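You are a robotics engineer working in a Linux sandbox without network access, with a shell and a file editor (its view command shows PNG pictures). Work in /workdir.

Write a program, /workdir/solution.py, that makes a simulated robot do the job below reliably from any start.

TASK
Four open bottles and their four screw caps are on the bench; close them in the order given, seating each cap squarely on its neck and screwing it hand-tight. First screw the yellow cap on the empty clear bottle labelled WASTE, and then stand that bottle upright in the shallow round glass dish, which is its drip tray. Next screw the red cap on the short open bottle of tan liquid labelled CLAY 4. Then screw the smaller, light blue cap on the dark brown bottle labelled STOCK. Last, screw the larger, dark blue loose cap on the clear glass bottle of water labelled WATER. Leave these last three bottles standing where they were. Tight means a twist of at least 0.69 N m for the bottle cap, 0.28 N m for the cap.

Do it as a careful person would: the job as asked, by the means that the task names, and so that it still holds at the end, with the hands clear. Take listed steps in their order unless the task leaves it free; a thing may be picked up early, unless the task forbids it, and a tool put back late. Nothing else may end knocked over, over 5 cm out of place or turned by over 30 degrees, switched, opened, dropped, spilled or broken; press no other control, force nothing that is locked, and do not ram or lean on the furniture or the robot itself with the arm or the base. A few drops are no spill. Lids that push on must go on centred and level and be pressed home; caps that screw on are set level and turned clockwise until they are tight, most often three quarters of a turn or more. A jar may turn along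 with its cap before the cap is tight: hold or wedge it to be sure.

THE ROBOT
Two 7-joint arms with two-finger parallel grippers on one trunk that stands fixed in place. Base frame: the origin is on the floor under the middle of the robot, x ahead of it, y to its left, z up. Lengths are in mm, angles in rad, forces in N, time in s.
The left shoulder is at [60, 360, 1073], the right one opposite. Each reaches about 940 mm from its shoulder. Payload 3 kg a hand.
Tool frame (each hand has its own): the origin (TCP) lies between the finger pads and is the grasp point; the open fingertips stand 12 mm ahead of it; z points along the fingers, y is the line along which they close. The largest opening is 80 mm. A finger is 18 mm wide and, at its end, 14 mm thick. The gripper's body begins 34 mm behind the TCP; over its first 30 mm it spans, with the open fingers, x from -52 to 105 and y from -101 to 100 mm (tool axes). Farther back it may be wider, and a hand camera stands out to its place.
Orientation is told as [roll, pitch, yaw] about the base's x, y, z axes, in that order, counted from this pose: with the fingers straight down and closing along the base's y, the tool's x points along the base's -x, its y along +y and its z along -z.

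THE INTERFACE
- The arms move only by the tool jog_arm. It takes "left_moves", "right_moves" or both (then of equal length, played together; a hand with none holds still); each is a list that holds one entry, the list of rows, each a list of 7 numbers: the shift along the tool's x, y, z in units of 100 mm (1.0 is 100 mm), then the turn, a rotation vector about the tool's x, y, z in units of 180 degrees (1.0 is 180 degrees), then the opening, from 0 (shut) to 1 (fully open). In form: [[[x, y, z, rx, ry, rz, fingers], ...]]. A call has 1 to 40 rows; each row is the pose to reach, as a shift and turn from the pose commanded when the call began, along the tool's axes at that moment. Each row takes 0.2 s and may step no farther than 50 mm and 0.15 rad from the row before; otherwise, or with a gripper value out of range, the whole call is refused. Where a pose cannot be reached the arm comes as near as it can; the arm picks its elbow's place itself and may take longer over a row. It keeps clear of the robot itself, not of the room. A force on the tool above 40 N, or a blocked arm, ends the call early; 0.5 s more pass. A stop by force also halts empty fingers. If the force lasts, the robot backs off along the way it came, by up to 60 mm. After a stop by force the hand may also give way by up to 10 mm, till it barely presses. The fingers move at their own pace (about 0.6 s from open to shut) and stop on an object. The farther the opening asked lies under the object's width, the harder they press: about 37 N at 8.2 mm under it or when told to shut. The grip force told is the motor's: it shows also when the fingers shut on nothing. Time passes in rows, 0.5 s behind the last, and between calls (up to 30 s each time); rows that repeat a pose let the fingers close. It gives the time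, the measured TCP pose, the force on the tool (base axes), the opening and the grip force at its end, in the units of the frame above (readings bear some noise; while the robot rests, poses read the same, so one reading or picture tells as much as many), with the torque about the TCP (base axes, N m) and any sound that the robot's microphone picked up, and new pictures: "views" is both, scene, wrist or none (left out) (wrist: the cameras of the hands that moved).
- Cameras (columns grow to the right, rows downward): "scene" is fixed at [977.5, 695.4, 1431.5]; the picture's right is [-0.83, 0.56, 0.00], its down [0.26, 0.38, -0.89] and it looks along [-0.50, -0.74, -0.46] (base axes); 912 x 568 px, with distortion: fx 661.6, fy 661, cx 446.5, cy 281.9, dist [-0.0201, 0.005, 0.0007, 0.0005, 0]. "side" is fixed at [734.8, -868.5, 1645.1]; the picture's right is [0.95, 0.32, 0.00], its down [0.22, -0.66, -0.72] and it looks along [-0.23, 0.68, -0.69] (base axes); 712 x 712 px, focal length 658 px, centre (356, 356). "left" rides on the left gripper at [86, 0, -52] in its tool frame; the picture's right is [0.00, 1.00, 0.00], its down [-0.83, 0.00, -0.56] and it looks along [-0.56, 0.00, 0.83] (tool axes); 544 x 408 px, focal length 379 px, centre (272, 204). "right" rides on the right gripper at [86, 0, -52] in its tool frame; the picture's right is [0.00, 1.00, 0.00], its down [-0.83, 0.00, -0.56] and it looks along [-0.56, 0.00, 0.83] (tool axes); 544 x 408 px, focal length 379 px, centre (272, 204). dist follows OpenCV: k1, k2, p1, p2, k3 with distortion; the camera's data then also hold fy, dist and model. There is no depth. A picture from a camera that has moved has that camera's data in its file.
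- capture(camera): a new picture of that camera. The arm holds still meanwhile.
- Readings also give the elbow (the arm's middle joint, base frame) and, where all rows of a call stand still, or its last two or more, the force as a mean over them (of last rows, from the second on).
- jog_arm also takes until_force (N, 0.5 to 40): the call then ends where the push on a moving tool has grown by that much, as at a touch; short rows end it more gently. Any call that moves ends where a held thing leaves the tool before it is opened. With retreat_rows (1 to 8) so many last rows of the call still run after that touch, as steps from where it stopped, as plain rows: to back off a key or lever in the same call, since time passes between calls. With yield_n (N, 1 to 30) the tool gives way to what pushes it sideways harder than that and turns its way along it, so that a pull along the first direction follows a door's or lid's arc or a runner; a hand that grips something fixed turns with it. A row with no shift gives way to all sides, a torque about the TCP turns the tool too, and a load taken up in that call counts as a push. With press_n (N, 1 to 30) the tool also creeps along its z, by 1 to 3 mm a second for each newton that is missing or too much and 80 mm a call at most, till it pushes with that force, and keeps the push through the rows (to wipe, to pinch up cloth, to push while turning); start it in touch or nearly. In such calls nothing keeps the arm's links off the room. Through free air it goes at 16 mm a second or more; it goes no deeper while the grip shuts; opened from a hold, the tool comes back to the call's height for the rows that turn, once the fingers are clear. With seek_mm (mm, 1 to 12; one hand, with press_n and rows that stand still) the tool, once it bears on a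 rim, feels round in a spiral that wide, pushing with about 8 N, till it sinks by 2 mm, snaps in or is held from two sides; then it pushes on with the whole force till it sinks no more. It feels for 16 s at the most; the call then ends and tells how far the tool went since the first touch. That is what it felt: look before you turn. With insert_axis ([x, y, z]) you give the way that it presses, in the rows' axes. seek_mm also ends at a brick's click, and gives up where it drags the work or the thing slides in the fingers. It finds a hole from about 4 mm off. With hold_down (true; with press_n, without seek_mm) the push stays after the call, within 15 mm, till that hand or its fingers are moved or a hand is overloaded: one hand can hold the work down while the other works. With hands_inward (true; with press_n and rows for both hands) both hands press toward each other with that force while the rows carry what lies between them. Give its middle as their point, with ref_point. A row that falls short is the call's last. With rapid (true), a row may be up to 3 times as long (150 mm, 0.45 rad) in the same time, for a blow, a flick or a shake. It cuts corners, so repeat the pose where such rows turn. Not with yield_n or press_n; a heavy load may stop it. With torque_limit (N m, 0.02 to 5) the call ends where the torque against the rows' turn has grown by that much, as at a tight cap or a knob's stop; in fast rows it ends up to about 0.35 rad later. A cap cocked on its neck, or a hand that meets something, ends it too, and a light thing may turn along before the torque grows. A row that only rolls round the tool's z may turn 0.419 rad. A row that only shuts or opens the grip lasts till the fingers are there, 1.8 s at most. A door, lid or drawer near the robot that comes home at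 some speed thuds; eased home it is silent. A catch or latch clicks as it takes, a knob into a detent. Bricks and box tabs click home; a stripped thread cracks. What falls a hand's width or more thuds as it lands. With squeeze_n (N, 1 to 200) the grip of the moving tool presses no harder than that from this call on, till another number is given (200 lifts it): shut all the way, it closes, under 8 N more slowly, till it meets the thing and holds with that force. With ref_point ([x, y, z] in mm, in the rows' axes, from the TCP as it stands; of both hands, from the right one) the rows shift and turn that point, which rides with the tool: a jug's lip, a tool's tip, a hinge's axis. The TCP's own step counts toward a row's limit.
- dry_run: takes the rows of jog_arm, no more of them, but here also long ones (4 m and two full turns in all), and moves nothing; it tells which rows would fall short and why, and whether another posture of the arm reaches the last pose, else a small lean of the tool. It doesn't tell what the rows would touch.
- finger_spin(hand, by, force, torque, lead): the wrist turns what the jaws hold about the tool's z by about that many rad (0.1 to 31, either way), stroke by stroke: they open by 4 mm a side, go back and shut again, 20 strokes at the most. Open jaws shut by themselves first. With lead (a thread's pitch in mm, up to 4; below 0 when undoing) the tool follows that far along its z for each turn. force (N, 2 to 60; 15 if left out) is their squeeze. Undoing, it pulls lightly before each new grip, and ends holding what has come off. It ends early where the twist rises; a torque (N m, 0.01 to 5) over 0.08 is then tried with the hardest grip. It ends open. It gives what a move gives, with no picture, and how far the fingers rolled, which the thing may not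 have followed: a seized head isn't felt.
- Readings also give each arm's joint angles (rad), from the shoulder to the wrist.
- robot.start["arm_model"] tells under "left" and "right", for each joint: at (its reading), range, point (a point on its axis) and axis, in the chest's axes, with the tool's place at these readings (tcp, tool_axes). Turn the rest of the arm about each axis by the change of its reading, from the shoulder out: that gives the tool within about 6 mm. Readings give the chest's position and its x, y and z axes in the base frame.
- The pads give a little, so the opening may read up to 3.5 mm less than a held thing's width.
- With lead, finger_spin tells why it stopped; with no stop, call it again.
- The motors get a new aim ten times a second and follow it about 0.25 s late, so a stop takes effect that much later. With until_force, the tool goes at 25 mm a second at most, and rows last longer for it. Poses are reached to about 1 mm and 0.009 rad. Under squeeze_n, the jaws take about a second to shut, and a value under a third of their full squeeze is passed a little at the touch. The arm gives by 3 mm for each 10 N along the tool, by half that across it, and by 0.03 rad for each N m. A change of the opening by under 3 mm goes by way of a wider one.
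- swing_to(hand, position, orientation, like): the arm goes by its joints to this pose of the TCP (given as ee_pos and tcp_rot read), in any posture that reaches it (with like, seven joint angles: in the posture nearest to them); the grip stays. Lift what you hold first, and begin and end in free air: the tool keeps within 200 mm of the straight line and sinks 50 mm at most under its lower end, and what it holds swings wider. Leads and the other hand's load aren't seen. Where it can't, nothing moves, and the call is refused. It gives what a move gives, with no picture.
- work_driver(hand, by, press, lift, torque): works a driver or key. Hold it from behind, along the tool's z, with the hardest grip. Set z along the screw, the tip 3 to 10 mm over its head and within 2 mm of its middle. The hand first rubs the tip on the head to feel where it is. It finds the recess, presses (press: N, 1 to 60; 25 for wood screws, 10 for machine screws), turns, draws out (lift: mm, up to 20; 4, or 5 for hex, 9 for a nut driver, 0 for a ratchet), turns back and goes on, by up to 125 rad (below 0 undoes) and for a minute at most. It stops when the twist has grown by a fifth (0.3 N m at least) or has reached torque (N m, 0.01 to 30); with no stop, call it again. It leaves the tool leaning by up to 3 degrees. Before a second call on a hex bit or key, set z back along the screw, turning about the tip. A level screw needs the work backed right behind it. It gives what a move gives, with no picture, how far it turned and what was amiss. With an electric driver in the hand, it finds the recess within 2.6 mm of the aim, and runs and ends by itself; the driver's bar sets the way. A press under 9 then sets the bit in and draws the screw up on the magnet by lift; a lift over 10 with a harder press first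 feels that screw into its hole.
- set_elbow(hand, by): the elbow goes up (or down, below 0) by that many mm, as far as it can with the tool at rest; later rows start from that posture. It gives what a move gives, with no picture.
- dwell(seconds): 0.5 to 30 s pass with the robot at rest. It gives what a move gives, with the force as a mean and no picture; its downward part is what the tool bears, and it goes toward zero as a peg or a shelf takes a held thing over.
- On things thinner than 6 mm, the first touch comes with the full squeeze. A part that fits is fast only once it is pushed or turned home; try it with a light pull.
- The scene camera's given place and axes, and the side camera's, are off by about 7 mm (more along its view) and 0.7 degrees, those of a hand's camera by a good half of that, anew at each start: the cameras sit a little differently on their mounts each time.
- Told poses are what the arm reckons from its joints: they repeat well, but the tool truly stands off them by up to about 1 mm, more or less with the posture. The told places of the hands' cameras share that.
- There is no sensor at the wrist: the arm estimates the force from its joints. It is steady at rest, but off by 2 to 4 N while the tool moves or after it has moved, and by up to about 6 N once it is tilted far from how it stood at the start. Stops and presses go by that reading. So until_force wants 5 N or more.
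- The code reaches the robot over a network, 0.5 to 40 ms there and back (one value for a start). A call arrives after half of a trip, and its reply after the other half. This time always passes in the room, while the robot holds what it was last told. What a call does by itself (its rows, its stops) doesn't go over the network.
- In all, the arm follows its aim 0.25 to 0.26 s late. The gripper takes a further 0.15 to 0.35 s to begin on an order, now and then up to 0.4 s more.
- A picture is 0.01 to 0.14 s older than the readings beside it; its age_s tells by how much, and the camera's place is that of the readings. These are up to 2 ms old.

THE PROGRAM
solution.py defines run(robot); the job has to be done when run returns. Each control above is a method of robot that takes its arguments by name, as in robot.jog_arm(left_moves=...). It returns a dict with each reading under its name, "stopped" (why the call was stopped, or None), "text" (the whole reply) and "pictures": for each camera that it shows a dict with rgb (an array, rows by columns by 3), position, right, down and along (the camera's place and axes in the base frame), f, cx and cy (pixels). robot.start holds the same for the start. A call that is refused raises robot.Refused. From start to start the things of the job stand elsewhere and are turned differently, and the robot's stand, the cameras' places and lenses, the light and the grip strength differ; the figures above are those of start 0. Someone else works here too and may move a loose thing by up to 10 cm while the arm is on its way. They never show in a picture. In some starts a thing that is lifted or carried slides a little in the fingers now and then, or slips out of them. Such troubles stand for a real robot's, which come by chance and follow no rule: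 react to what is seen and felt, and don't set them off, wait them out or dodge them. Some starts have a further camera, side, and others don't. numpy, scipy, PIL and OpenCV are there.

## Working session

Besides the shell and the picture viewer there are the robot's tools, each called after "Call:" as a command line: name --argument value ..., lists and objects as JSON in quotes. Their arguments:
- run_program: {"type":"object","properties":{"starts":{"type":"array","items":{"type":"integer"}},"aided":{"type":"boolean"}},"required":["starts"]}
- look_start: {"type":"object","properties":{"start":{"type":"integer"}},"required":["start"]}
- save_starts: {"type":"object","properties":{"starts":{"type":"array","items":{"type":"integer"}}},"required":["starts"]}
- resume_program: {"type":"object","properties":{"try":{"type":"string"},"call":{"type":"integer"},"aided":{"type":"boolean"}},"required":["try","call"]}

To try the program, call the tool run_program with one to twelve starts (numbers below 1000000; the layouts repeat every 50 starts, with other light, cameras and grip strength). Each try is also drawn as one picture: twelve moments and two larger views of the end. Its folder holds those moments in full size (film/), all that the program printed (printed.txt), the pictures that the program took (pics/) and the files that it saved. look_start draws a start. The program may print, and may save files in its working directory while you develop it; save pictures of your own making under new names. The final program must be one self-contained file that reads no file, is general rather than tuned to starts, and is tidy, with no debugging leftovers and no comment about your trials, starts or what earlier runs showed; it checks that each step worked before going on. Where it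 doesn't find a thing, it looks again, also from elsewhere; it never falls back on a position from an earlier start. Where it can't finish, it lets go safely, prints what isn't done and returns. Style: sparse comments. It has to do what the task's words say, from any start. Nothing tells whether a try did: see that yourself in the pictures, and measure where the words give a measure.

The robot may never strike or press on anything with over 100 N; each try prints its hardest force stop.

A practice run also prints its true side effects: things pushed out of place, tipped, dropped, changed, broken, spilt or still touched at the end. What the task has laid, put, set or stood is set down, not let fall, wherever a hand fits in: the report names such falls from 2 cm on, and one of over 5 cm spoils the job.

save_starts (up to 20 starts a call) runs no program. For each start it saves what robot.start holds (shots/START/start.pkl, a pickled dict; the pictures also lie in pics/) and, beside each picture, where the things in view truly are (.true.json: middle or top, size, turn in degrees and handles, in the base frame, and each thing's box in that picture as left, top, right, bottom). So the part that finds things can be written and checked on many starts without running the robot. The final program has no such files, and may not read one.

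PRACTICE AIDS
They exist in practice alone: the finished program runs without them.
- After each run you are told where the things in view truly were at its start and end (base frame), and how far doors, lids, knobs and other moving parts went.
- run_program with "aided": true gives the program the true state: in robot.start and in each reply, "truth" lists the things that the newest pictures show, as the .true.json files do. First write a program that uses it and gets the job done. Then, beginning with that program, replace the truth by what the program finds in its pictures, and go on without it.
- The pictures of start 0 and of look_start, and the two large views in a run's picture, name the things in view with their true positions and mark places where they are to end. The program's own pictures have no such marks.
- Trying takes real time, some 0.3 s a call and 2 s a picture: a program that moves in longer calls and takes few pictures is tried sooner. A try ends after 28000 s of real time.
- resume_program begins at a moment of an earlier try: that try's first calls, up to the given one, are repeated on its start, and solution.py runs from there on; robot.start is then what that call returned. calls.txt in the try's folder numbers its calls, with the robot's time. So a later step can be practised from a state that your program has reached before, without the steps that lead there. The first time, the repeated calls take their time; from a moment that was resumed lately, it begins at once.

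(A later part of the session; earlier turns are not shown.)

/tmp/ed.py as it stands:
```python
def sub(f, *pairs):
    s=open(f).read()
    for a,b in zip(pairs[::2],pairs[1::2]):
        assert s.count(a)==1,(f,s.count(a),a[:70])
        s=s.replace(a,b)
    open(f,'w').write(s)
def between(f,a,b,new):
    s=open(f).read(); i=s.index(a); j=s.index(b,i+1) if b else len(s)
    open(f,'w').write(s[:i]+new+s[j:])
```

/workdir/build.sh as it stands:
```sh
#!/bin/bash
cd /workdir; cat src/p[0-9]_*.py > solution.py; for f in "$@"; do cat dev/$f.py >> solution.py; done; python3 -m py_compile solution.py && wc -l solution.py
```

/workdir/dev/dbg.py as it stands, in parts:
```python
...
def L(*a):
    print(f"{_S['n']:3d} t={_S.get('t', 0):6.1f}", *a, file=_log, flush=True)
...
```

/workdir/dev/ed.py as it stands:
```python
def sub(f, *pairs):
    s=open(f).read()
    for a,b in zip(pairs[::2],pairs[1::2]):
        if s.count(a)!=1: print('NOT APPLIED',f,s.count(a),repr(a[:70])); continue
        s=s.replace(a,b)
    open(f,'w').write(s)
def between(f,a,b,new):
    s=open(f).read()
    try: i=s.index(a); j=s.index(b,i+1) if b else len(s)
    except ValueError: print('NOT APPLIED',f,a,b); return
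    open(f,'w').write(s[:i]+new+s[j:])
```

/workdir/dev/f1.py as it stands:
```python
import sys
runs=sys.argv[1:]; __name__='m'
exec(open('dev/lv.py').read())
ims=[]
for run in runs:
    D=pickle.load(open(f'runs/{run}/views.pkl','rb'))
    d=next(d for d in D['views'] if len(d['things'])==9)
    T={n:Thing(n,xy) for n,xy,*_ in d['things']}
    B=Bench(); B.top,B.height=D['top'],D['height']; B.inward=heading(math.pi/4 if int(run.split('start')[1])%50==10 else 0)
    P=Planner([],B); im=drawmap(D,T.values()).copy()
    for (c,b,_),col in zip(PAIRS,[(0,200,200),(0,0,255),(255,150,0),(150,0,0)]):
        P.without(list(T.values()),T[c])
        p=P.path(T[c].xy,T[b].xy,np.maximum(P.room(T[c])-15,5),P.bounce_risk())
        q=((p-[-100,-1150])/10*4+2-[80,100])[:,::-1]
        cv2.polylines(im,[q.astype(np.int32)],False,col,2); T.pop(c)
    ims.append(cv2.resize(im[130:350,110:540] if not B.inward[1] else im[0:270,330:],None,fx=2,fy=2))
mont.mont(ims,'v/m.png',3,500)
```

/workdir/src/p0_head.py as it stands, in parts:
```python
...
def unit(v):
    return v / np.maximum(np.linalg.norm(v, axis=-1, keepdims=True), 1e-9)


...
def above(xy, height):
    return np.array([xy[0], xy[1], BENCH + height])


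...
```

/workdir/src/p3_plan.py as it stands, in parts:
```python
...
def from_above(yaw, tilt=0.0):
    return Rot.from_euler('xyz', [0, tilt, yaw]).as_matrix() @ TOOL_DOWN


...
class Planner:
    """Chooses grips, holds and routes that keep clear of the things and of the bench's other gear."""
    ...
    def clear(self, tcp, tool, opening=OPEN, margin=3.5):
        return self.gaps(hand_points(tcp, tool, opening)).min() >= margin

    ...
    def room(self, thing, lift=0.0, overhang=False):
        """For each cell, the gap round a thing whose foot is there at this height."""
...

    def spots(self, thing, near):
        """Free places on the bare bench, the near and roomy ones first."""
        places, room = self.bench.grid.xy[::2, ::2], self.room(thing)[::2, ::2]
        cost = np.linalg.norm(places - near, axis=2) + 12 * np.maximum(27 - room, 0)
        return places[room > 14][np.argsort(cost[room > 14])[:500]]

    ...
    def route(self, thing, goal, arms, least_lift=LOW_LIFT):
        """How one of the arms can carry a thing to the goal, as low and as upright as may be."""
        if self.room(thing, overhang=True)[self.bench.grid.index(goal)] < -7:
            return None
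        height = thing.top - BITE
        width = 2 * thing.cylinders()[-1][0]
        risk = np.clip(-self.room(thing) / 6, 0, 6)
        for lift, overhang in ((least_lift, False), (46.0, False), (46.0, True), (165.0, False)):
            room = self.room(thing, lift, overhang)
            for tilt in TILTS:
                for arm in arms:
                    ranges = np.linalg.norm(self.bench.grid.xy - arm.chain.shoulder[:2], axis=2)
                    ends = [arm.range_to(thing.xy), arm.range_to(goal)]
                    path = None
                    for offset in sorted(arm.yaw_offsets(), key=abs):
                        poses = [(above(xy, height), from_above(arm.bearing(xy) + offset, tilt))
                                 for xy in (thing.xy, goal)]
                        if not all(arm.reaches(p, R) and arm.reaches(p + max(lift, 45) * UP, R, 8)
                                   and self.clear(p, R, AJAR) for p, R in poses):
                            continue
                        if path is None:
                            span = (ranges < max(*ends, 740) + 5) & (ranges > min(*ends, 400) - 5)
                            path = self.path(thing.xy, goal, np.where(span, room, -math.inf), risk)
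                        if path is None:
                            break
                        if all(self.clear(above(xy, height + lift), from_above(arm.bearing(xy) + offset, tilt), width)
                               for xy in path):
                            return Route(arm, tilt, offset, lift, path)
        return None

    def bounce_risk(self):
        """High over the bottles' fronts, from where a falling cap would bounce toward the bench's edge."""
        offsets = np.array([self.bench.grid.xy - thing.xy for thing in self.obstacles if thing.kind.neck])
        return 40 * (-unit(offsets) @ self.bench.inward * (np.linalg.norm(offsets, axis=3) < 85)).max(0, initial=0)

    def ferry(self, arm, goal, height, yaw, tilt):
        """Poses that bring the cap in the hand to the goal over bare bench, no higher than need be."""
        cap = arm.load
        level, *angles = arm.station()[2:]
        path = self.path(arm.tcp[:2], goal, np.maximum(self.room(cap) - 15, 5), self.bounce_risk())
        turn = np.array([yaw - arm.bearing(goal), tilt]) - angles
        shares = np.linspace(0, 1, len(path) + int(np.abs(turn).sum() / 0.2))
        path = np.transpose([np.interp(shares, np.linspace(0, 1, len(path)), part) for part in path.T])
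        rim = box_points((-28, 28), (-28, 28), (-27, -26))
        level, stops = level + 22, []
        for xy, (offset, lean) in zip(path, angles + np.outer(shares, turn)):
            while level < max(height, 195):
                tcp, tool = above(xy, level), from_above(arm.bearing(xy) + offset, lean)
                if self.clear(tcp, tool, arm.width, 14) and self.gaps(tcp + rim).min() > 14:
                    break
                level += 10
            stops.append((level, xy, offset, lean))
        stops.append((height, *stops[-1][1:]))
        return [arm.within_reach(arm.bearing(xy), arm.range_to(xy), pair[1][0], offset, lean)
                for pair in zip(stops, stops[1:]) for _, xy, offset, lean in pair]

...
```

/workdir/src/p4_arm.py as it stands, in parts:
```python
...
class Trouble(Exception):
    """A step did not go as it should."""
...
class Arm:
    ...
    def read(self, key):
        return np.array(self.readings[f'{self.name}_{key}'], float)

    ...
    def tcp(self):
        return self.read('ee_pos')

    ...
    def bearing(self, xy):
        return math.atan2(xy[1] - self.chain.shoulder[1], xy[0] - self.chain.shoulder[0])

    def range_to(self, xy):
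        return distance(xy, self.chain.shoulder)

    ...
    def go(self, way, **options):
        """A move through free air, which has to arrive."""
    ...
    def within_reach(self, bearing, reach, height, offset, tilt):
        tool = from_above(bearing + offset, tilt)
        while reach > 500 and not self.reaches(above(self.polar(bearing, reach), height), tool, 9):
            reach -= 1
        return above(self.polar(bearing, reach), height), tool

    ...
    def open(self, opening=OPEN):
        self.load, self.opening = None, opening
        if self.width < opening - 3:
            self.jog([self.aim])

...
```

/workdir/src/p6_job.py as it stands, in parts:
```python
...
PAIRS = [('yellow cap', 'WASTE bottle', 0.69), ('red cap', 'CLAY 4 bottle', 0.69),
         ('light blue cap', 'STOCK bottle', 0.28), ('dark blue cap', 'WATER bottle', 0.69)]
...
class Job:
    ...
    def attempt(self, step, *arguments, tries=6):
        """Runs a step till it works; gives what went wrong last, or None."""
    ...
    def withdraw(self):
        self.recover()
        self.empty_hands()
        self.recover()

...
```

View /workdir/v/m.png

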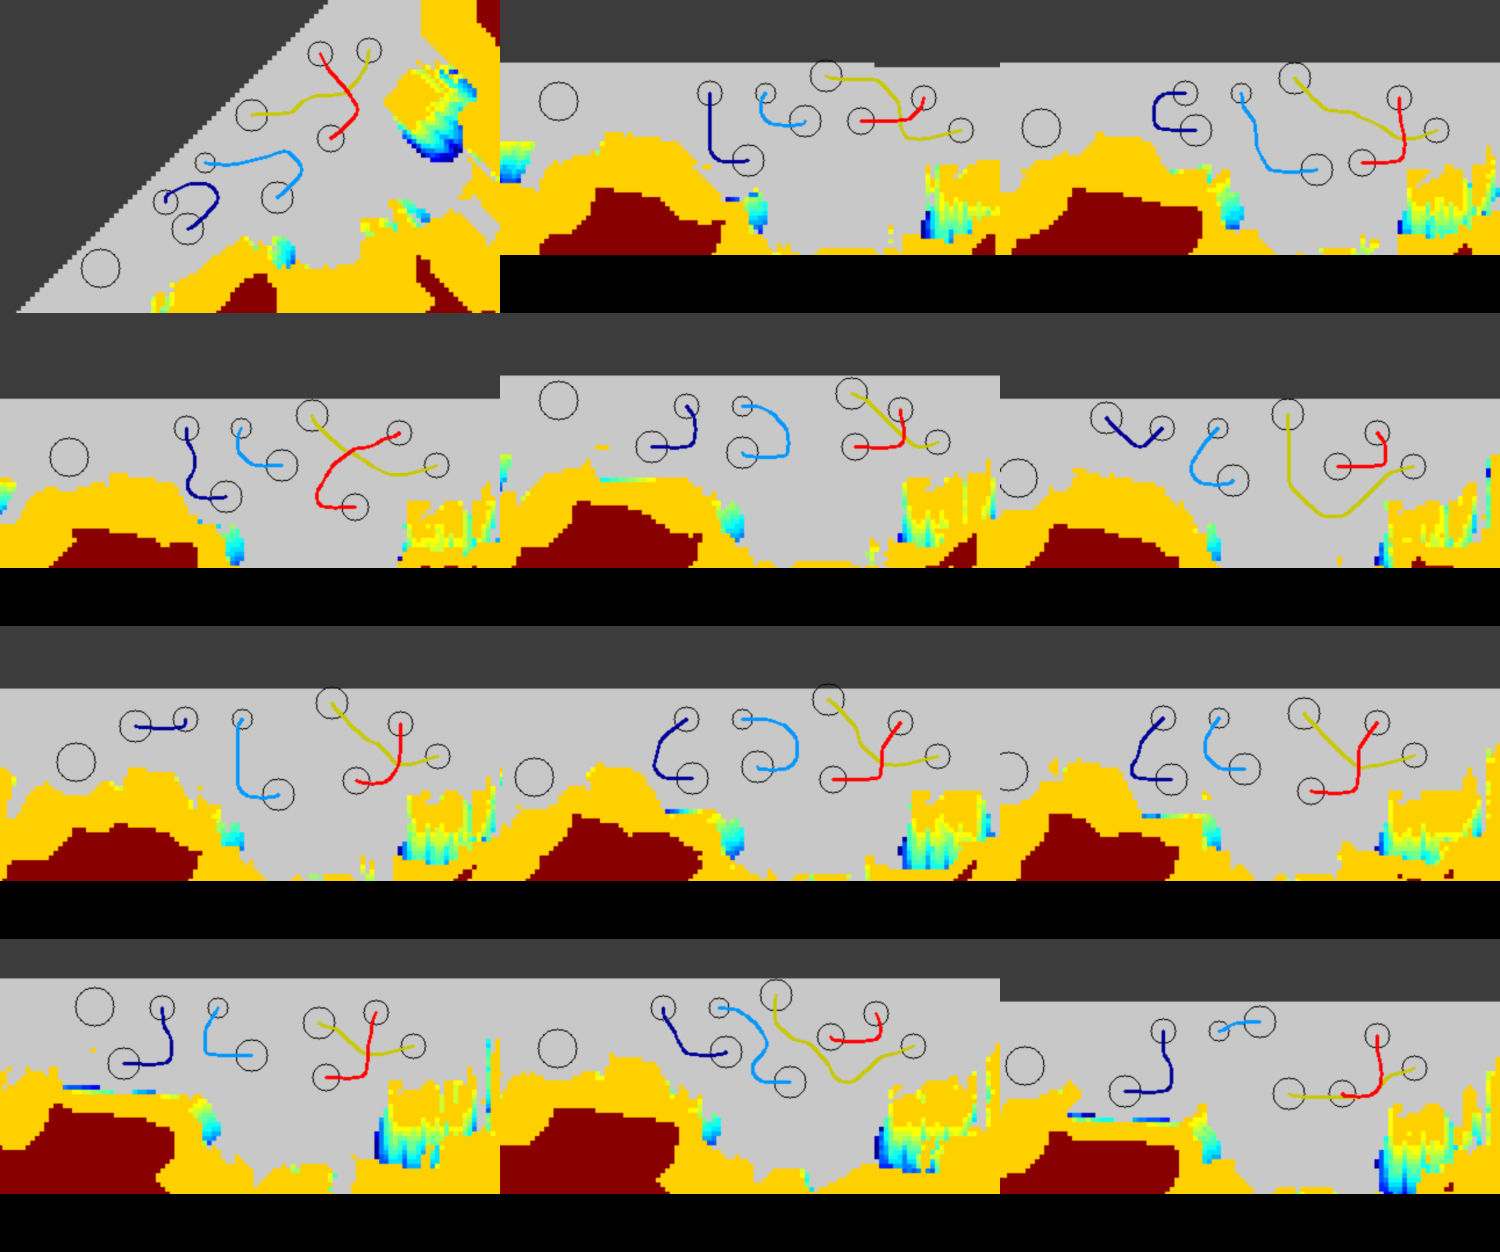

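```bash
cd /workdir && cat > /tmp/e.py <<'E'
exec(open('dev/ed.py').read())
between('src/p3_plan.py','    def bounce_risk(self):','    def ferry(','''    def bounce_risk(self):
        """High over the bottles, most over their fronts, from where a falling cap bounces toward the bench's edge."""
        offsets = np.array([self.bench.grid.xy - thing.xy for thing in self.obstacles if thing.kind.neck])
        apart, front = np.linalg.norm(offsets, axis=3), np.maximum(-unit(offsets) @ self.bench.inward, 0)
        return (12 * (apart < 50) + 40 * front * (apart < 80)).max(0)

''')
sub('src/p3_plan.py','''                tcp, tool = above(xy, level), from_above(arm.bearing(xy) + offset, lean)
                if self.clear(tcp, tool, arm.width, 14)''','''                tcp, tool = arm.within_reach(arm.bearing(xy), arm.range_to(xy), level, offset, lean)
                if self.clear(tcp, tool, arm.width, 14)''')
E
python3 /tmp/e.py; ./build.sh dbg; OMP_NUM_THREADS=1 python3 dev/f1.py 028_start{350,365} 027_start314; cat dev/e13.py
```

```text
1983 solution.py


_M = {'mode': None}
_c0 = Scene.confirm
def _c1(self, thing, view, *a):
    if _M['mode'] == 'gone' and any(arm.load for arm in self.arms):
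        _M['mode'] = None
        return False
    return _c0(self, thing, view, *a)
Scene.confirm = _c1
_gr0 = Job.grip
def _gr1(self, arm, thing, tcp, axis=UP):
    if _M['mode'] == 'slid':
        _M['mode'] = None
        _gr0(self, arm, thing, tcp + 13 * UP, axis)
        thing.foot += 13; arm.attach(thing); return
    return _gr0(self, arm, thing, tcp, axis)
Job.grip = _gr1
def _steps(self):
    yield 'find', self.scene.survey
    named = self.scene.named
    rng = np.random.default_rng(int(abs(self.robot.start['left_ee_pos'][0]) * 10))
    modes = list(rng.permutation(['side', 'high', 'gone', 'slid']))
    def drop(cap, bottle, mode):
        if mode in ('gone', 'slid'):
            _M['mode'] = mode; return
        self.scene.review(bottle.xy, cap.xy, span=100)
        yaw, stroke = self.planner.capping(cap, bottle, self.scene.things); arm = stroke.arm
        self.grasp(arm, cap, yaw, stroke.tilt)
        if mode == 'side':
            xy = self.plan(cap).spots(cap, cap.xy + [60, 0])[0]
            arm.travel(xy, 185, arm.bearing(xy) - arm.side * 3, 0.95)
            z = 185
            while z > 60 and self.planner.clear(above(xy, z - 10), arm.tool): z -= 10
            arm.climb(z)
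        else:
            xy = self.plan(cap).spots(cap, bottle.xy)[0]
            arm.go(self.plan(cap).ferry(arm, xy, 180, arm.bearing(xy), 0.3), step=25)
        arm.open(); cap.foot = 0.0; cap.astray = True
        self.recover()
    def safe(fn, *a):
        try: fn(*a)
        except (Trouble, TypeError) as e:
            print(e); self.withdraw()
    def fix(cap, bottle, mode):
        print(_S['n'], cap.name, mode, self.attempt(self.put_on, cap, bottle, tries=3))
        self.withdraw()
    for (c, b, *_), mode in zip(PAIRS, modes):
        yield 'cycle', safe, drop, named[c], named[b], mode
        yield 'fix', fix, named[c], named[b], mode
Job.steps = _steps
```

View /workdir/v/m.png

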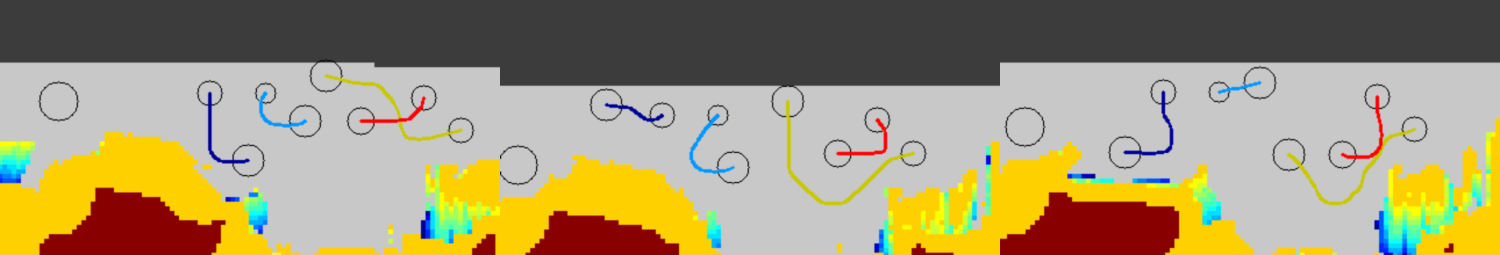

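```bash
cd /workdir && cat > /tmp/e.py <<'E'
exec(open('dev/ed.py').read())
sub('src/p3_plan.py','''        path = self.path(arm.tcp[:2], goal, np.maximum(self.room(cap) - 15, 5), self.bounce_risk())''',
'''        risk = self.bounce_risk() + 12 * (self.ranges(arm) > max(arm.range_to(goal), 770) + 20)
        path = self.path(arm.tcp[:2], goal, np.maximum(self.room(cap) - 15, 5), risk)''',
'''                    ranges = np.linalg.norm(self.bench.grid.xy - arm.chain.shoulder[:2], axis=2)
                    ends = [arm.range_to(thing.xy), arm.range_to(goal)]
''','''                    ranges, ends = self.ranges(arm), [arm.range_to(thing.xy), arm.range_to(goal)]
''','''    def spots(self, thing, near):''','''    def ranges(self, arm):
        return np.linalg.norm(self.bench.grid.xy - arm.chain.shoulder[:2], axis=2)

    def spots(self, thing, near):''')
E
python3 /tmp/e.py; cat > dev/e15.py <<'E'


_M = {'drop': None}
_fe0 = Planner.ferry
def _fe1(self, arm, *a):
    way = _fe0(self, arm, *a)
    if _M['drop'] is not None:
        k = max(int(len(way) * _M['drop']), 2); _M['drop'] = None
        arm.go(way[:k], step=30)
        cap = arm.load; L('DROP', cap.xy, cap.foot)
        arm.open(); cap.foot = 0.0; cap.astray = True
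        e = Trouble('injected drop'); e.logged = 1
        raise e
    return way
Planner.ferry = _fe1
def _steps(self):
    yield 'find', self.scene.survey
    named = self.scene.named
    rng = np.random.default_rng(int(np.asarray(self.robot.start['pictures']['left']['rgb']).sum() % 9973))
    def fix(cap, bottle):
        _M['drop'] = rng.uniform(0.55, 1.02)
        fault = self.attempt(self.put_on, cap, bottle, tries=4)
        if fault: print(_S['n'], cap.name, 'FAILED')
        self.withdraw()
    for c, b, _ in PAIRS:
        yield 'fix', fix, named[c], named[b]
Job.steps = _steps
E
./build.sh dbg e15
```

```text
2013 solution.py
```

Call:
run_program --starts '[415,416,417,418,419,420,421,422,423,424,426,464]' --aided true

```text
start 415: the program ran to its end; ended at 850 s after 382 calls; force stops 0; side effects: stock bottle/cap was dropped, not set down; water bottle/cap was dropped, not set down; picture: runs/030_start415/film.png
truly, at the start (base frame, mm): waste bottle middle [638.0, -11.0, 970.0], turned 104.0 degrees; petri dish middle [776.0, -589.0, 907.0], turned -19.0 degrees; sample bottle middle [750.0, 97.0, 957.0], turned 174.0 degrees; lab bottle middle [782.0, -128.0, 968.0], turned -11.0 degrees; water bottle middle [647.0, -402.0, 970.0], turned 136.0 degrees; bottle cap middle [680.0, 180.0, 915.0], turned -90.0 degrees; bottle cap middle [750.0, 260.0, 913.0], turned -90.0 degrees; bottle cap middle [670.0, -280.0, 913.0], turned -90.0 degrees; cap middle [670.0, -160.0, 913.0], turned -90.0 degrees; tube cap middle [989.0, 220.0, 966.0], turned -90.0 degrees; tube cap middle [989.0, 260.0, 966.0], turned -90.0 degrees
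truly, at the end (base frame, mm): waste bottle middle [639.0, -11.0, 970.0], turned 103.0 degrees; petri dish middle [776.0, -590.0, 907.0], turned -20.0 degrees; sample bottle middle [750.0, 96.0, 957.0], turned 173.0 degrees; lab bottle middle [782.0, -130.0, 968.0], turned -11.0 degrees; water bottle middle [647.0, -402.0, 970.0], turned 135.0 degrees
truly, parts that move: centrifuge mains switch turns from -12 (shut) to 12 (open) degrees: -12 at the start, -12 to -12 on the way, -12 at the end; centrifuge stop button slides from 0 (shut) to 3 (open) mm: -0 at the start, -0 to -0 on the way, -0 at the end; centrifuge start button slides from 0 (shut) to 3 (open) mm: -0 at the start, -0 to -0 on the way, -0 at the end; centrifuge lid turns from 0 (shut) to 100 (open) degrees: -0 at the start, -0 to -0 on the way, -0 at the end
!! 227 make_room no hand fits round the light blue cap
All four bottles are closed.
real 1078 s, cpu 38 s, calls 382, views 99

start 416: the program ran to its end; ended at 615 s after 294 calls; force stops 0; side effects: waste bottle/cap was dropped, not set down; water bottle/cap was dropped, not set down; picture: runs/030_start416/film.png
truly, at the start (base frame, mm): waste bottle middle [664.0, 92.0, 970.0], turned -114.0 degrees; petri dish middle [765.0, -480.0, 907.0], turned 78.0 degrees; sample bottle middle [820.0, 150.0, 957.0], turned -90.0 degrees; lab bottle middle [803.0, 61.0, 968.0], turned -20.0 degrees; water bottle middle [661.0, -28.0, 970.0], turned -11.0 degrees; bottle cap middle [670.0, -230.0, 913.0], turned -90.0 degrees; cap middle [670.0, -110.0, 913.0], turned -90.0 degrees; bottle cap middle [680.0, 230.0, 915.0], turned -90.0 degrees; bottle cap middle [750.0, 310.0, 913.0], turned -90.0 degrees
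truly, at the end (base frame, mm): waste bottle middle [760.0, -28.0, 970.0], turned -121.0 degrees; petri dish middle [765.0, -480.0, 907.0], turned 78.0 degrees; sample bottle middle [818.0, 149.0, 957.0], turned -93.0 degrees; lab bottle middle [805.0, 63.0, 968.0], turned -26.0 degrees; water bottle middle [661.0, -28.0, 970.0], turned -11.0 degrees
truly, parts that move: centrifuge mains switch turns from -12 (shut) to 12 (open) degrees: -12 at the start, -12 to -12 on the way, -12 at the end; centrifuge stop button slides from 0 (shut) to 3 (open) mm: -0 at the start, -0 to -0 on the way, -0 at the end; centrifuge start button slides from 0 (shut) to 3 (open) mm: -0 at the start, -0 to -0 on the way, -0 at the end; centrifuge lid turns from 0 (shut) to 100 (open) degrees: -0 at the start, -0 to -0 on the way, -0 at the end; top drawer slides from 0 (shut) to 475 (open) mm: 0 at the start, 0 to 0 on the way, 0 at the end
!! 83 put_on no arm reaches both the yellow cap and the WASTE bottle
All four bottles are closed.
real 778 s, cpu 28 s, calls 294, views 76

start 417: the program ran to its end; ended at 689 s after 328 calls; force stops 0; side effects: water bottle/cap was dropped, not set down; waste bottle/cap was dropped, not set down; picture: runs/030_start417/film.png
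truly, at the start (base frame, mm): waste bottle middle [666.0, 52.0, 970.0], turned 131.0 degrees; petri dish middle [698.0, -309.0, 907.0], turned -36.0 degrees; sample bottle middle [607.0, 158.0, 957.0], turned 168.0 degrees; lab bottle middle [771.0, 50.0, 968.0], turned -175.0 degrees; water bottle middle [737.0, -83.0, 970.0], turned -21.0 degrees; bottle cap middle [620.0, -180.0, 913.0], turned -90.0 degrees; long capillary tube middle [873.0, -346.0, 1072.0]; medium capillary tube middle [900.0, -229.0, 1072.0]; green capillary tube middle [884.0, -293.0, 1037.0]; bottle cap middle [630.0, 280.0, 915.0], turned -90.0 degrees; gas manifold middle [872.0, -215.0, 994.0], turned -90.0 degrees; cap middle [620.0, -60.0, 913.0], turned -90.0 degrees; vial head middle [897.0, -307.0, 995.0], turned -90.0 degrees; vial head middle [911.0, -246.0, 1000.0], turned -90.0 degrees; vial head middle [887.0, -368.0, 995.0], turned -90.0 degrees; bottle cap middle [700.0, 360.0, 913.0], turned -90.0 degrees
truly, at the end (base frame, mm): waste bottle middle [861.0, 91.0, 970.0], turned 140.0 degrees; petri dish middle [698.0, -309.0, 907.0], turned -36.0 degrees; sample bottle middle [607.0, 157.0, 957.0], turned 162.0 degrees; lab bottle middle [769.0, 49.0, 968.0], turned -177.0 degrees; water bottle middle [675.0, 7.0, 970.0], turned -24.0 degrees
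truly, parts that move: centrifuge mains switch turns from -12 (shut) to 12 (open) degrees: -12 at the start, -12 to -12 on the way, -12 at the end; pressure knob turns from 0 (shut) to 270 (open) degrees: 135 at the start, 135 to 135 on the way, 135 at the end; centrifuge stop button slides from 0 (shut) to 3 (open) mm: -0 at the start, -0 to -0 on the way, -0 at the end; centrifuge start button slides from 0 (shut) to 3 (open) mm: -0 at the start, -0 to -0 on the way, -0 at the end; centrifuge lid turns from 0 (shut) to 100 (open) degrees: -0 at the start, -0 to -0 on the way, -0 at the end; top drawer slides from 0 (shut) to 475 (open) mm: 0 at the start, 0 to 0 on the way, 0 at the end
!! 86 put_on no arm reaches both the yellow cap and the WASTE bottle
!! 107 put_on no arm reaches both the yellow cap and the WASTE bottle
!! 122 put_on no arm reaches both the yellow cap and the WASTE bottle
122 yellow cap FAILED
!! 297 put_on no arm reaches both the dark blue cap and the WATER bottle
All four bottles are closed.
real 891 s, cpu 28 s, calls 328, views 87

start 418: the program ran to its end; ended at 1426 s after 656 calls; force stops 0; side effects: stock bottle/cap was dropped, not set down; waste bottle/cap was dropped, not set down; picture: runs/030_start418/film.png
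truly, at the start (base frame, mm): waste bottle middle [678.0, 174.0, 970.0], turned -145.0 degrees; petri dish middle [761.0, -115.0, 907.0], turned -2.0 degrees; sample bottle middle [777.0, 171.0, 957.0], turned 11.0 degrees; lab bottle middle [791.0, 37.0, 968.0], turned 162.0 degrees; water bottle middle [643.0, 24.0, 970.0], turned -5.0 degrees; bottle cap middle [630.0, 280.0, 915.0], turned -90.0 degrees; bottle cap middle [620.0, -180.0, 913.0], turned -90.0 degrees; bottle cap middle [700.0, 360.0, 913.0], turned -90.0 degrees; cap middle [620.0, -60.0, 913.0], turned -90.0 degrees; medium capillary tube middle [900.0, -230.0, 1072.0]; green capillary tube middle [884.0, -293.0, 1037.0]; gas manifold middle [871.0, -215.0, 994.0], turned -90.0 degrees; vial head middle [919.0, -183.0, 998.0], turned -90.0 degrees; vial head middle [911.0, -247.0, 1000.0], turned -90.0 degrees; centrifuge mains switch middle [796.0, 585.0, 941.0], turned to -12.0 degrees (shut -12.0, open 12.0)
truly, at the end (base frame, mm): waste bottle middle [677.0, 176.0, 970.0], turned -146.0 degrees; petri dish middle [761.0, -115.0, 907.0], turned -2.0 degrees; sample bottle middle [778.0, 172.0, 957.0], turned 5.0 degrees; lab bottle middle [790.0, 35.0, 968.0], turned 160.0 degrees; water bottle middle [643.0, 24.0, 970.0], turned -5.0 degrees
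truly, parts that move: centrifuge mains switch turns from -12 (shut) to 12 (open) degrees: -12 at the start, -12 to -12 on the way, -12 at the end; centrifuge stop button slides from 0 (shut) to 3 (open) mm: -0 at the start, -0 to -0 on the way, -0 at the end; centrifuge start button slides from 0 (shut) to 3 (open) mm: -0 at the start, -0 to -0 on the way, -0 at the end; centrifuge lid turns from 0 (shut) to 100 (open) degrees: -0 at the start, -0 to -0 on the way, -0 at the end; top drawer slides from 0 (shut) to 475 (open) mm: 0 at the start, 0 to 0 on the way, 0 at the end
!! 368 seek_fallen the dark blue cap is nowhere to be seen
!! 511 seek_fallen the dark blue cap is nowhere to be seen
!! 653 seek_fallen the dark blue cap is nowhere to be seen
653 dark blue cap FAILED
All four bottles are closed.
real 1687 s, cpu 127 s, calls 656, views 210

start 419: the program ran to its end; ended at 730 s after 363 calls; force stops 0; side effects: waste bottle/cap was dropped, not set down; bottle red/cap was dropped, not set down; water bottle/cap was dropped, not set down; picture: runs/030_start419/film.png
truly, at the start (base frame, mm): waste bottle middle [599.0, 77.0, 970.0], turned 30.0 degrees; petri dish middle [707.0, -427.0, 907.0], turned 74.0 degrees; sample bottle middle [736.0, 47.0, 957.0], turned -170.0 degrees; lab bottle middle [725.0, -84.0, 968.0], turned 113.0 degrees; water bottle middle [747.0, -294.0, 970.0], turned -23.0 degrees; bottle cap middle [620.0, -280.0, 913.0], turned -90.0 degrees; cap middle [620.0, -160.0, 913.0], turned -90.0 degrees; bottle cap middle [630.0, 180.0, 915.0], turned -90.0 degrees; bottle cap middle [700.0, 260.0, 913.0], turned -90.0 degrees; medium capillary tube middle [900.0, -330.0, 1072.0]; long capillary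 tube middle [873.0, -446.0, 1072.0]; green capillary tube middle [884.0, -393.0, 1037.0]; gas manifold middle [871.0, -315.0, 994.0], turned -90.0 degrees
truly, at the end (base frame, mm): waste bottle middle [599.0, 79.0, 970.0], turned 29.0 degrees; petri dish middle [706.0, -428.0, 907.0], turned 75.0 degrees; sample bottle middle [739.0, 151.0, 957.0], turned -163.0 degrees; lab bottle middle [717.0, -191.0, 968.0], turned 101.0 degrees; water bottle middle [679.0, -292.0, 970.0], turned -23.0 degrees
truly, parts that move: centrifuge mains switch turns from -12 (shut) to 12 (open) degrees: -12 at the start, -12 to -12 on the way, -12 at the end; centrifuge stop button slides from 0 (shut) to 3 (open) mm: -0 at the start, -0 to -0 on the way, -0 at the end; centrifuge lid turns from 0 (shut) to 100 (open) degrees: -0 at the start, -0 to -0 on the way, -0 at the end
!! 316 put_on no arm reaches both the dark blue cap and the WATER bottle
!! 328 make_room no hand fits round the dark blue cap
All four bottles are closed.
real 915 s, cpu 32 s, calls 363, views 97

start 420: the program ran to its end; ended at 1053 s after 492 calls; force stops 0; side effects: bottle red was pushed out of place; waste bottle/cap was dropped, not set down; stock bottle/cap was dropped, not set down; water bottle/cap was dropped, not set down; picture: runs/030_start420/film.png
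truly, at the start (base frame, mm): waste bottle middle [585.0, 84.0, 970.0], turned -18.0 degrees; petri dish middle [714.0, -465.0, 907.0], turned 146.0 degrees; sample bottle middle [753.0, 137.0, 957.0], turned 58.0 degrees; lab bottle middle [783.0, -31.0, 968.0], turned -177.0 degrees; water bottle middle [637.0, -337.0, 970.0], turned 114.0 degrees; long capillary tube middle [873.0, -396.0, 1072.0]; bottle cap middle [620.0, -230.0, 913.0], turned -90.0 degrees; green capillary tube middle [884.0, -343.0, 1037.0]; medium capillary tube middle [900.0, -279.0, 1072.0]; gas manifold middle [872.0, -265.0, 994.0], turned -90.0 degrees; vial head middle [887.0, -418.0, 995.0], turned -90.0 degrees; vial head middle [897.0, -357.0, 995.0], turned -90.0 degrees; cap middle [620.0, -110.0, 913.0], turned -90.0 degrees; vial head middle [911.0, -296.0, 1000.0], turned -90.0 degrees; bottle cap middle [630.0, 230.0, 915.0], turned -90.0 degrees; glass vial middle [887.0, -419.0, 958.0], turned -90.0 degrees
truly, at the end (base frame, mm): waste bottle middle [640.0, -9.0, 970.0], turned -37.0 degrees; petri dish middle [714.0, -465.0, 907.0], turned 146.0 degrees; sample bottle middle [728.0, 247.0, 957.0], turned 59.0 degrees; lab bottle middle [830.0, 34.0, 968.0], turned -177.0 degrees; water bottle middle [638.0, -338.0, 970.0], turned 108.0 degrees
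truly, parts that move: centrifuge mains switch turns from -12 (shut) to 12 (open) degrees: -12 at the start, -12 to -12 on the way, -12 at the end; centrifuge stop button slides from 0 (shut) to 3 (open) mm: -0 at the start, -0 to -0 on the way, -0 at the end; centrifuge start button slides from 0 (shut) to 3 (open) mm: -0 at the start, -0 to -0 on the way, -0 at the end; top drawer slides from 0 (shut) to 475 (open) mm: 0 at the start, 0 to 0 on the way, 0 at the end
!! 333 make_room no hand fits round the light blue cap
!! 359 make_room no hand fits round the light blue cap
!! 387 make_room no hand fits round the light blue cap
387 light blue cap FAILED
!! 466 seat the dark blue cap has slid in the fingers
All four bottles are closed.
real 1352 s, cpu 41 s, calls 492, views 138

start 421: the program ran to its end; ended at 791 s after 369 calls; force stops 0; side effects: water bottle/cap was dropped, not set down; stock bottle/cap was dropped, not set down; picture: runs/030_start421/film.png
truly, at the start (base frame, mm): waste bottle middle [654.0, 15.0, 970.0], turned -178.0 degrees; petri dish middle [749.0, -395.0, 907.0], turned -107.0 degrees; sample bottle middle [659.0, 132.0, 957.0], turned 20.0 degrees; lab bottle middle [709.0, -130.0, 968.0], turned 179.0 degrees; water bottle middle [716.0, -259.0, 970.0], turned -163.0 degrees; bottle cap middle [630.0, 230.0, 915.0], turned -90.0 degrees; bottle cap middle [620.0, -230.0, 913.0], turned -90.0 degrees; cap middle [620.0, -110.0, 913.0], turned -90.0 degrees; bottle cap middle [700.0, 310.0, 913.0], turned -90.0 degrees; medium capillary tube middle [900.0, -280.0, 1072.0]
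truly, at the end (base frame, mm): waste bottle middle [656.0, 16.0, 970.0], turned 178.0 degrees; petri dish middle [750.0, -397.0, 907.0], turned -108.0 degrees; sample bottle middle [660.0, 134.0, 957.0], turned 15.0 degrees; lab bottle middle [709.0, -130.0, 968.0], turned 179.0 degrees; water bottle middle [621.0, -190.0, 970.0], turned -157.0 degrees
truly, parts that move: centrifuge mains switch turns from -12 (shut) to 12 (open) degrees: -12 at the start, -12 to -12 on the way, -12 at the end; top drawer slides from 0 (shut) to 475 (open) mm: 0 at the start, 0 to 0 on the way, 0 at the end; centrifuge stop button slides from 0 (shut) to 3 (open) mm: -0 at the start, -0 to -0 on the way, -0 at the end; centrifuge start button slides from 0 (shut) to 3 (open) mm: -0 at the start, -0 to -0 on the way, -0 at the end
All four bottles are closed.
real 1021 s, cpu 31 s, calls 369, views 93

start 422: the program ran to its end; ended at 2034 s after 888 calls; force stops 0; side effects: water bottle/cap was dropped, not set down; waste bottle/cap was dropped, not set down; stock bottle/cap was dropped, not set down; bottle red/cap was dropped, not set down; picture: runs/030_start422/film.png
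truly, at the start (base frame, mm): waste bottle middle [605.0, 14.0, 970.0], turned 108.0 degrees; petri dish middle [591.0, -412.0, 907.0], turned -77.0 degrees; sample bottle middle [740.0, 106.0, 957.0], turned -16.0 degrees; lab bottle middle [582.0, 114.0, 968.0], turned 177.0 degrees; water bottle middle [696.0, -245.0, 970.0], turned 158.0 degrees; bottle cap middle [580.0, 230.0, 915.0], turned -90.0 degrees; bottle cap middle [570.0, -230.0, 913.0], turned -90.0 degrees; bottle cap middle [650.0, 310.0, 913.0], turned -90.0 degrees; cap middle [570.0, -110.0, 913.0], turned -90.0 degrees; medium capillary tube middle [850.0, -280.0, 1072.0]; long capillary tube middle [823.0, -396.0, 1072.0]; green capillary tube middle [834.0, -343.0, 1037.0]; gas manifold middle [821.0, -265.0, 994.0], turned -90.0 degrees; vial head middle [861.0, -297.0, 1000.0], turned -90.0 degrees; vial head middle [869.0, -233.0, 998.0], turned -90.0 degrees; vial head middle [847.0, -357.0, 995.0], turned -90.0 degrees
truly, at the end (base frame, mm): waste bottle middle [604.0, 14.0, 970.0], turned 106.0 degrees; petri dish middle [591.0, -412.0, 907.0], turned -77.0 degrees; sample bottle middle [860.0, 92.0, 957.0], turned -13.0 degrees; lab bottle middle [579.0, 250.0, 968.0], turned -162.0 degrees; water bottle middle [694.0, -244.0, 970.0], turned 156.0 degrees
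truly, parts that move: centrifuge mains switch turns from -12 (shut) to 12 (open) degrees: -12 at the start, -12 to -12 on the way, -12 at the end; centrifuge stop button slides from 0 (shut) to 3 (open) mm: -0 at the start, -0 to -0 on the way, -0 at the end; centrifuge start button slides from 0 (shut) to 3 (open) mm: -0 at the start, -0 to -0 on the way, -0 at the end; centrifuge lid turns from 0 (shut) to 100 (open) degrees: -0 at the start, -0 to -0 on the way, -0 at the end; top drawer slides from 0 (shut) to 475 (open) mm: 0 at the start, 0 to 0 on the way, 0 at the end
!! 95 seek_fallen the yellow cap is nowhere to be seen
!! 140 seek_fallen the yellow cap is nowhere to be seen
!! 396 seek_fallen the red cap is nowhere to be seen
!! 532 seek_fallen the red cap is nowhere to be seen
!! 663 seek_fallen the red cap is nowhere to be seen
663 red cap FAILED
!! 758 make_room no hand fits round the light blue cap
!! 781 grip the left fingers shut to 0 mm, not 37 mm
!! 833 make_room no hand fits round the light blue cap
833 light blue cap FAILED
All four bottles are closed.
real 2154 s, cpu 184 s, calls 888, views 307

start 423: the program ran to its end; ended at 782 s after 359 calls; force stops 0; side effects: bottle red/cap was dropped, not set down; water bottle/cap was dropped, not set down; waste bottle/cap was dropped, not set down; picture: runs/030_start423/film.png
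truly, at the start (base frame, mm): waste bottle middle [578.0, 77.0, 970.0], turned -92.0 degrees; petri dish middle [745.0, -558.0, 907.0], turned 4.0 degrees; sample bottle middle [751.0, 85.0, 957.0], turned -170.0 degrees; lab bottle middle [725.0, -76.0, 968.0], turned -159.0 degrees; water bottle middle [749.0, -218.0, 970.0], turned 66.0 degrees; bottle cap middle [630.0, 230.0, 915.0], turned -90.0 degrees; bottle cap middle [620.0, -230.0, 913.0], turned -90.0 degrees; bottle cap middle [700.0, 310.0, 913.0], turned -90.0 degrees; cap middle [620.0, -110.0, 913.0], turned -90.0 degrees; medium capillary tube middle [900.0, -280.0, 1072.0]; long capillary tube middle [873.0, -396.0, 1072.0]; green capillary tube middle [884.0, -343.0, 1037.0]; gas manifold middle [871.0, -265.0, 994.0], turned -90.0 degrees; tube cap middle [939.0, 270.0, 966.0], turned -90.0 degrees; tube cap middle [939.0, 310.0, 966.0], turned -90.0 degrees; vial head middle [911.0, -297.0, 1000.0], turned -90.0 degrees
truly, at the end (base frame, mm): waste bottle middle [721.0, 271.0, 970.0], turned -72.0 degrees; petri dish middle [745.0, -558.0, 907.0], turned 4.0 degrees; sample bottle middle [751.0, 85.0, 957.0], turned -170.0 degrees; lab bottle middle [728.0, -76.0, 968.0], turned -169.0 degrees; water bottle middle [752.0, -220.0, 970.0], turned 57.0 degrees; bottle cap middle [721.0, 271.0, 1032.0], turned -96.0 degrees
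truly, parts that move: centrifuge mains switch turns from -12 (shut) to 12 (open) degrees: -12 at the start, -12 to -12 on the way, -12 at the end; top drawer slides from 0 (shut) to 475 (open) mm: 0 at the start, 0 to 0 on the way, 0 at the end
!! 81 put_on no arm reaches both the yellow cap and the WASTE bottle
!! 250 put_on no arm reaches both the light blue cap and the STOCK bottle
All four bottles are closed.
real 1015 s, cpu 31 s, calls 359, views 86

start 424: the program ran to its end; ended at 757 s after 350 calls; force stops 0; side effects: none; picture: runs/030_start424/film.png
truly, at the start (base frame, mm): waste bottle middle [665.0, 112.0, 970.0], turned 160.0 degrees; petri dish middle [657.0, -456.0, 907.0], turned -101.0 degrees; sample bottle middle [770.0, 150.0, 957.0], turned -90.0 degrees; lab bottle middle [702.0, -40.0, 968.0], turned -97.0 degrees; water bottle middle [745.0, -197.0, 970.0], turned 122.0 degrees; bottle cap middle [630.0, 230.0, 915.0], turned -90.0 degrees; bottle cap middle [620.0, -230.0, 913.0], turned -90.0 degrees; bottle cap middle [700.0, 310.0, 913.0], turned -90.0 degrees; cap middle [620.0, -110.0, 913.0], turned -90.0 degrees; long capillary tube middle [873.0, -396.0, 1072.0]; medium capillary tube middle [900.0, -280.0, 1072.0]; green capillary tube middle [884.0, -343.0, 1037.0]; tube cap middle [939.0, 270.0, 966.0], turned -90.0 degrees; tube cap middle [939.0, 310.0, 966.0], turned -90.0 degrees; tube cap middle [939.0, 350.0, 966.0], turned -90.0 degrees; gas manifold middle [871.0, -265.0, 994.0], turned -90.0 degrees
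truly, at the end (base frame, mm): waste bottle middle [660.0, 110.0, 970.0], turned 156.0 degrees; petri dish middle [657.0, -456.0, 907.0], turned -101.0 degrees; sample bottle middle [770.0, 150.0, 957.0], turned -90.0 degrees; lab bottle middle [703.0, -41.0, 968.0], turned -100.0 degrees; water bottle middle [620.0, -149.0, 970.0], turned 129.0 degrees
truly, parts that move: centrifuge mains switch turns from -12 (shut) to 12 (open) degrees: -12 at the start, -12 to -12 on the way, -12 at the end; centrifuge stop button slides from 0 (shut) to 3 (open) mm: -0 at the start, -0 to -0 on the way, -0 at the end; centrifuge start button slides from 0 (shut) to 3 (open) mm: -0 at the start, -0 to -0 on the way, -0 at the end; centrifuge lid turns from 0 (shut) to 100 (open) degrees: -0 at the start, -0 to -0 on the way, -0 at the end; top drawer slides from 0 (shut) to 475 (open) mm: 0 at the start, 0 to 0 on the way, 0 at the end
!! 144 make_room no hand fits round the red cap
!! 166 make_room no hand fits round the red cap
!! 191 make_room no hand fits round the red cap
191 red cap FAILED
!! 301 make_room no hand fits round the dark blue cap
!! 325 make_room no hand fits round the dark blue cap
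!! 349 make_room no hand fits round the dark blue cap
349 dark blue cap FAILED
All four bottles are closed.
real 879 s, cpu 39 s, calls 350, views 125

start 426: the program ran to its end; ended at 633 s after 289 calls; force stops 0; side effects: stock bottle/cap was dropped, not set down; water bottle/cap was dropped, not set down; picture: runs/030_start426/film.png
truly, at the start (base frame, mm): waste bottle middle [610.0, 23.0, 970.0], turned 69.0 degrees; petri dish middle [734.0, -612.0, 907.0], turned -119.0 degrees; sample bottle middle [777.0, 38.0, 957.0], turned -102.0 degrees; lab bottle middle [728.0, -104.0, 968.0], turned -54.0 degrees; water bottle middle [750.0, -261.0, 970.0], turned -67.0 degrees; bottle cap middle [620.0, -280.0, 913.0], turned -90.0 degrees; bottle cap middle [630.0, 180.0, 915.0], turned -90.0 degrees; bottle cap middle [700.0, 260.0, 913.0], turned -90.0 degrees; cap middle [620.0, -160.0, 913.0], turned -90.0 degrees; tube cap middle [939.0, 220.0, 966.0], turned -90.0 degrees; tube cap middle [939.0, 260.0, 966.0], turned -90.0 degrees; long capillary tube middle [873.0, -446.0, 1072.0]; tube cap middle [939.0, 300.0, 966.0], turned -90.0 degrees; sample tube middle [939.0, 220.0, 936.0], turned -90.0 degrees
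truly, at the end (base frame, mm): waste bottle middle [609.0, 23.0, 970.0], turned 66.0 degrees; petri dish middle [734.0, -612.0, 907.0], turned -119.0 degrees; sample bottle middle [777.0, 36.0, 957.0], turned -111.0 degrees; lab bottle middle [729.0, -104.0, 968.0], turned -54.0 degrees; water bottle middle [660.0, -369.0, 970.0], turned -76.0 degrees
truly, parts that move: centrifuge mains switch turns from -12 (shut) to 12 (open) degrees: -12 at the start, -12 to -12 on the way, -12 at the end; centrifuge stop button slides from 0 (shut) to 3 (open) mm: -0 at the start, -0 to -0 on the way, -0 at the end; centrifuge lid turns from 0 (shut) to 100 (open) degrees: -0 at the start, -0 to -0 on the way, -0 at the end; top drawer slides from 0 (shut) to 475 (open) mm: 0 at the start, 0 to 0 on the way, 0 at the end
!! 211 put_on no arm reaches both the light blue cap and the STOCK bottle
All four bottles are closed.
real 774 s, cpu 26 s, calls 289, views 74

start 464: the program ran to its end; ended at 2312 s after 1008 calls; force stops 0; side effects: water bottle/cap was dropped, not set down; bottle red/cap was dropped, not set down; picture: runs/030_start464/film.png
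truly, at the start (base frame, mm): waste bottle middle [755.0, -9.0, 970.0], turned -65.0 degrees; petri dish middle [694.0, -577.0, 907.0], turned -59.0 degrees; sample bottle middle [755.0, 105.0, 957.0], turned -126.0 degrees; lab bottle middle [599.0, -71.0, 968.0], turned -76.0 degrees; water bottle middle [747.0, -361.0, 970.0], turned 131.0 degrees; bottle cap middle [630.0, 180.0, 915.0], turned -90.0 degrees; bottle cap middle [620.0, -280.0, 913.0], turned -90.0 degrees; cap middle [620.0, -160.0, 913.0], turned -90.0 degrees; bottle cap middle [700.0, 260.0, 913.0], turned -90.0 degrees
truly, at the end (base frame, mm): waste bottle middle [736.0, -16.0, 970.0], turned -62.0 degrees; petri dish middle [694.0, -577.0, 907.0], turned -59.0 degrees; sample bottle middle [755.0, 105.0, 957.0], turned -133.0 degrees; lab bottle middle [599.0, -72.0, 968.0], turned -78.0 degrees; water bottle middle [747.0, -361.0, 970.0], turned 131.0 degrees
truly, parts that move: centrifuge mains switch turns from -12 (shut) to 12 (open) degrees: -12 at the start, -12 to -12 on the way, -12 at the end; centrifuge stop button slides from 0 (shut) to 3 (open) mm: -0 at the start, -0 to -0 on the way, -0 at the end; centrifuge lid turns from 0 (shut) to 100 (open) degrees: -0 at the start, -0 to -0 on the way, -0 at the end
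!! 194 seek_fallen the yellow cap is nowhere to be seen
!! 345 seek_fallen the yellow cap is nowhere to be seen
!! 503 seek_fallen the yellow cap is nowhere to be seen
503 yellow cap FAILED
!! 734 seek_fallen the dark blue cap is nowhere to be seen
!! 873 seek_fallen the dark blue cap is nowhere to be seen
!! 1005 seek_fallen the dark blue cap is nowhere to be seen
1005 dark blue cap FAILED
All four bottles are closed.
real 2362 s, cpu 214 s, calls 1008, views 369
```

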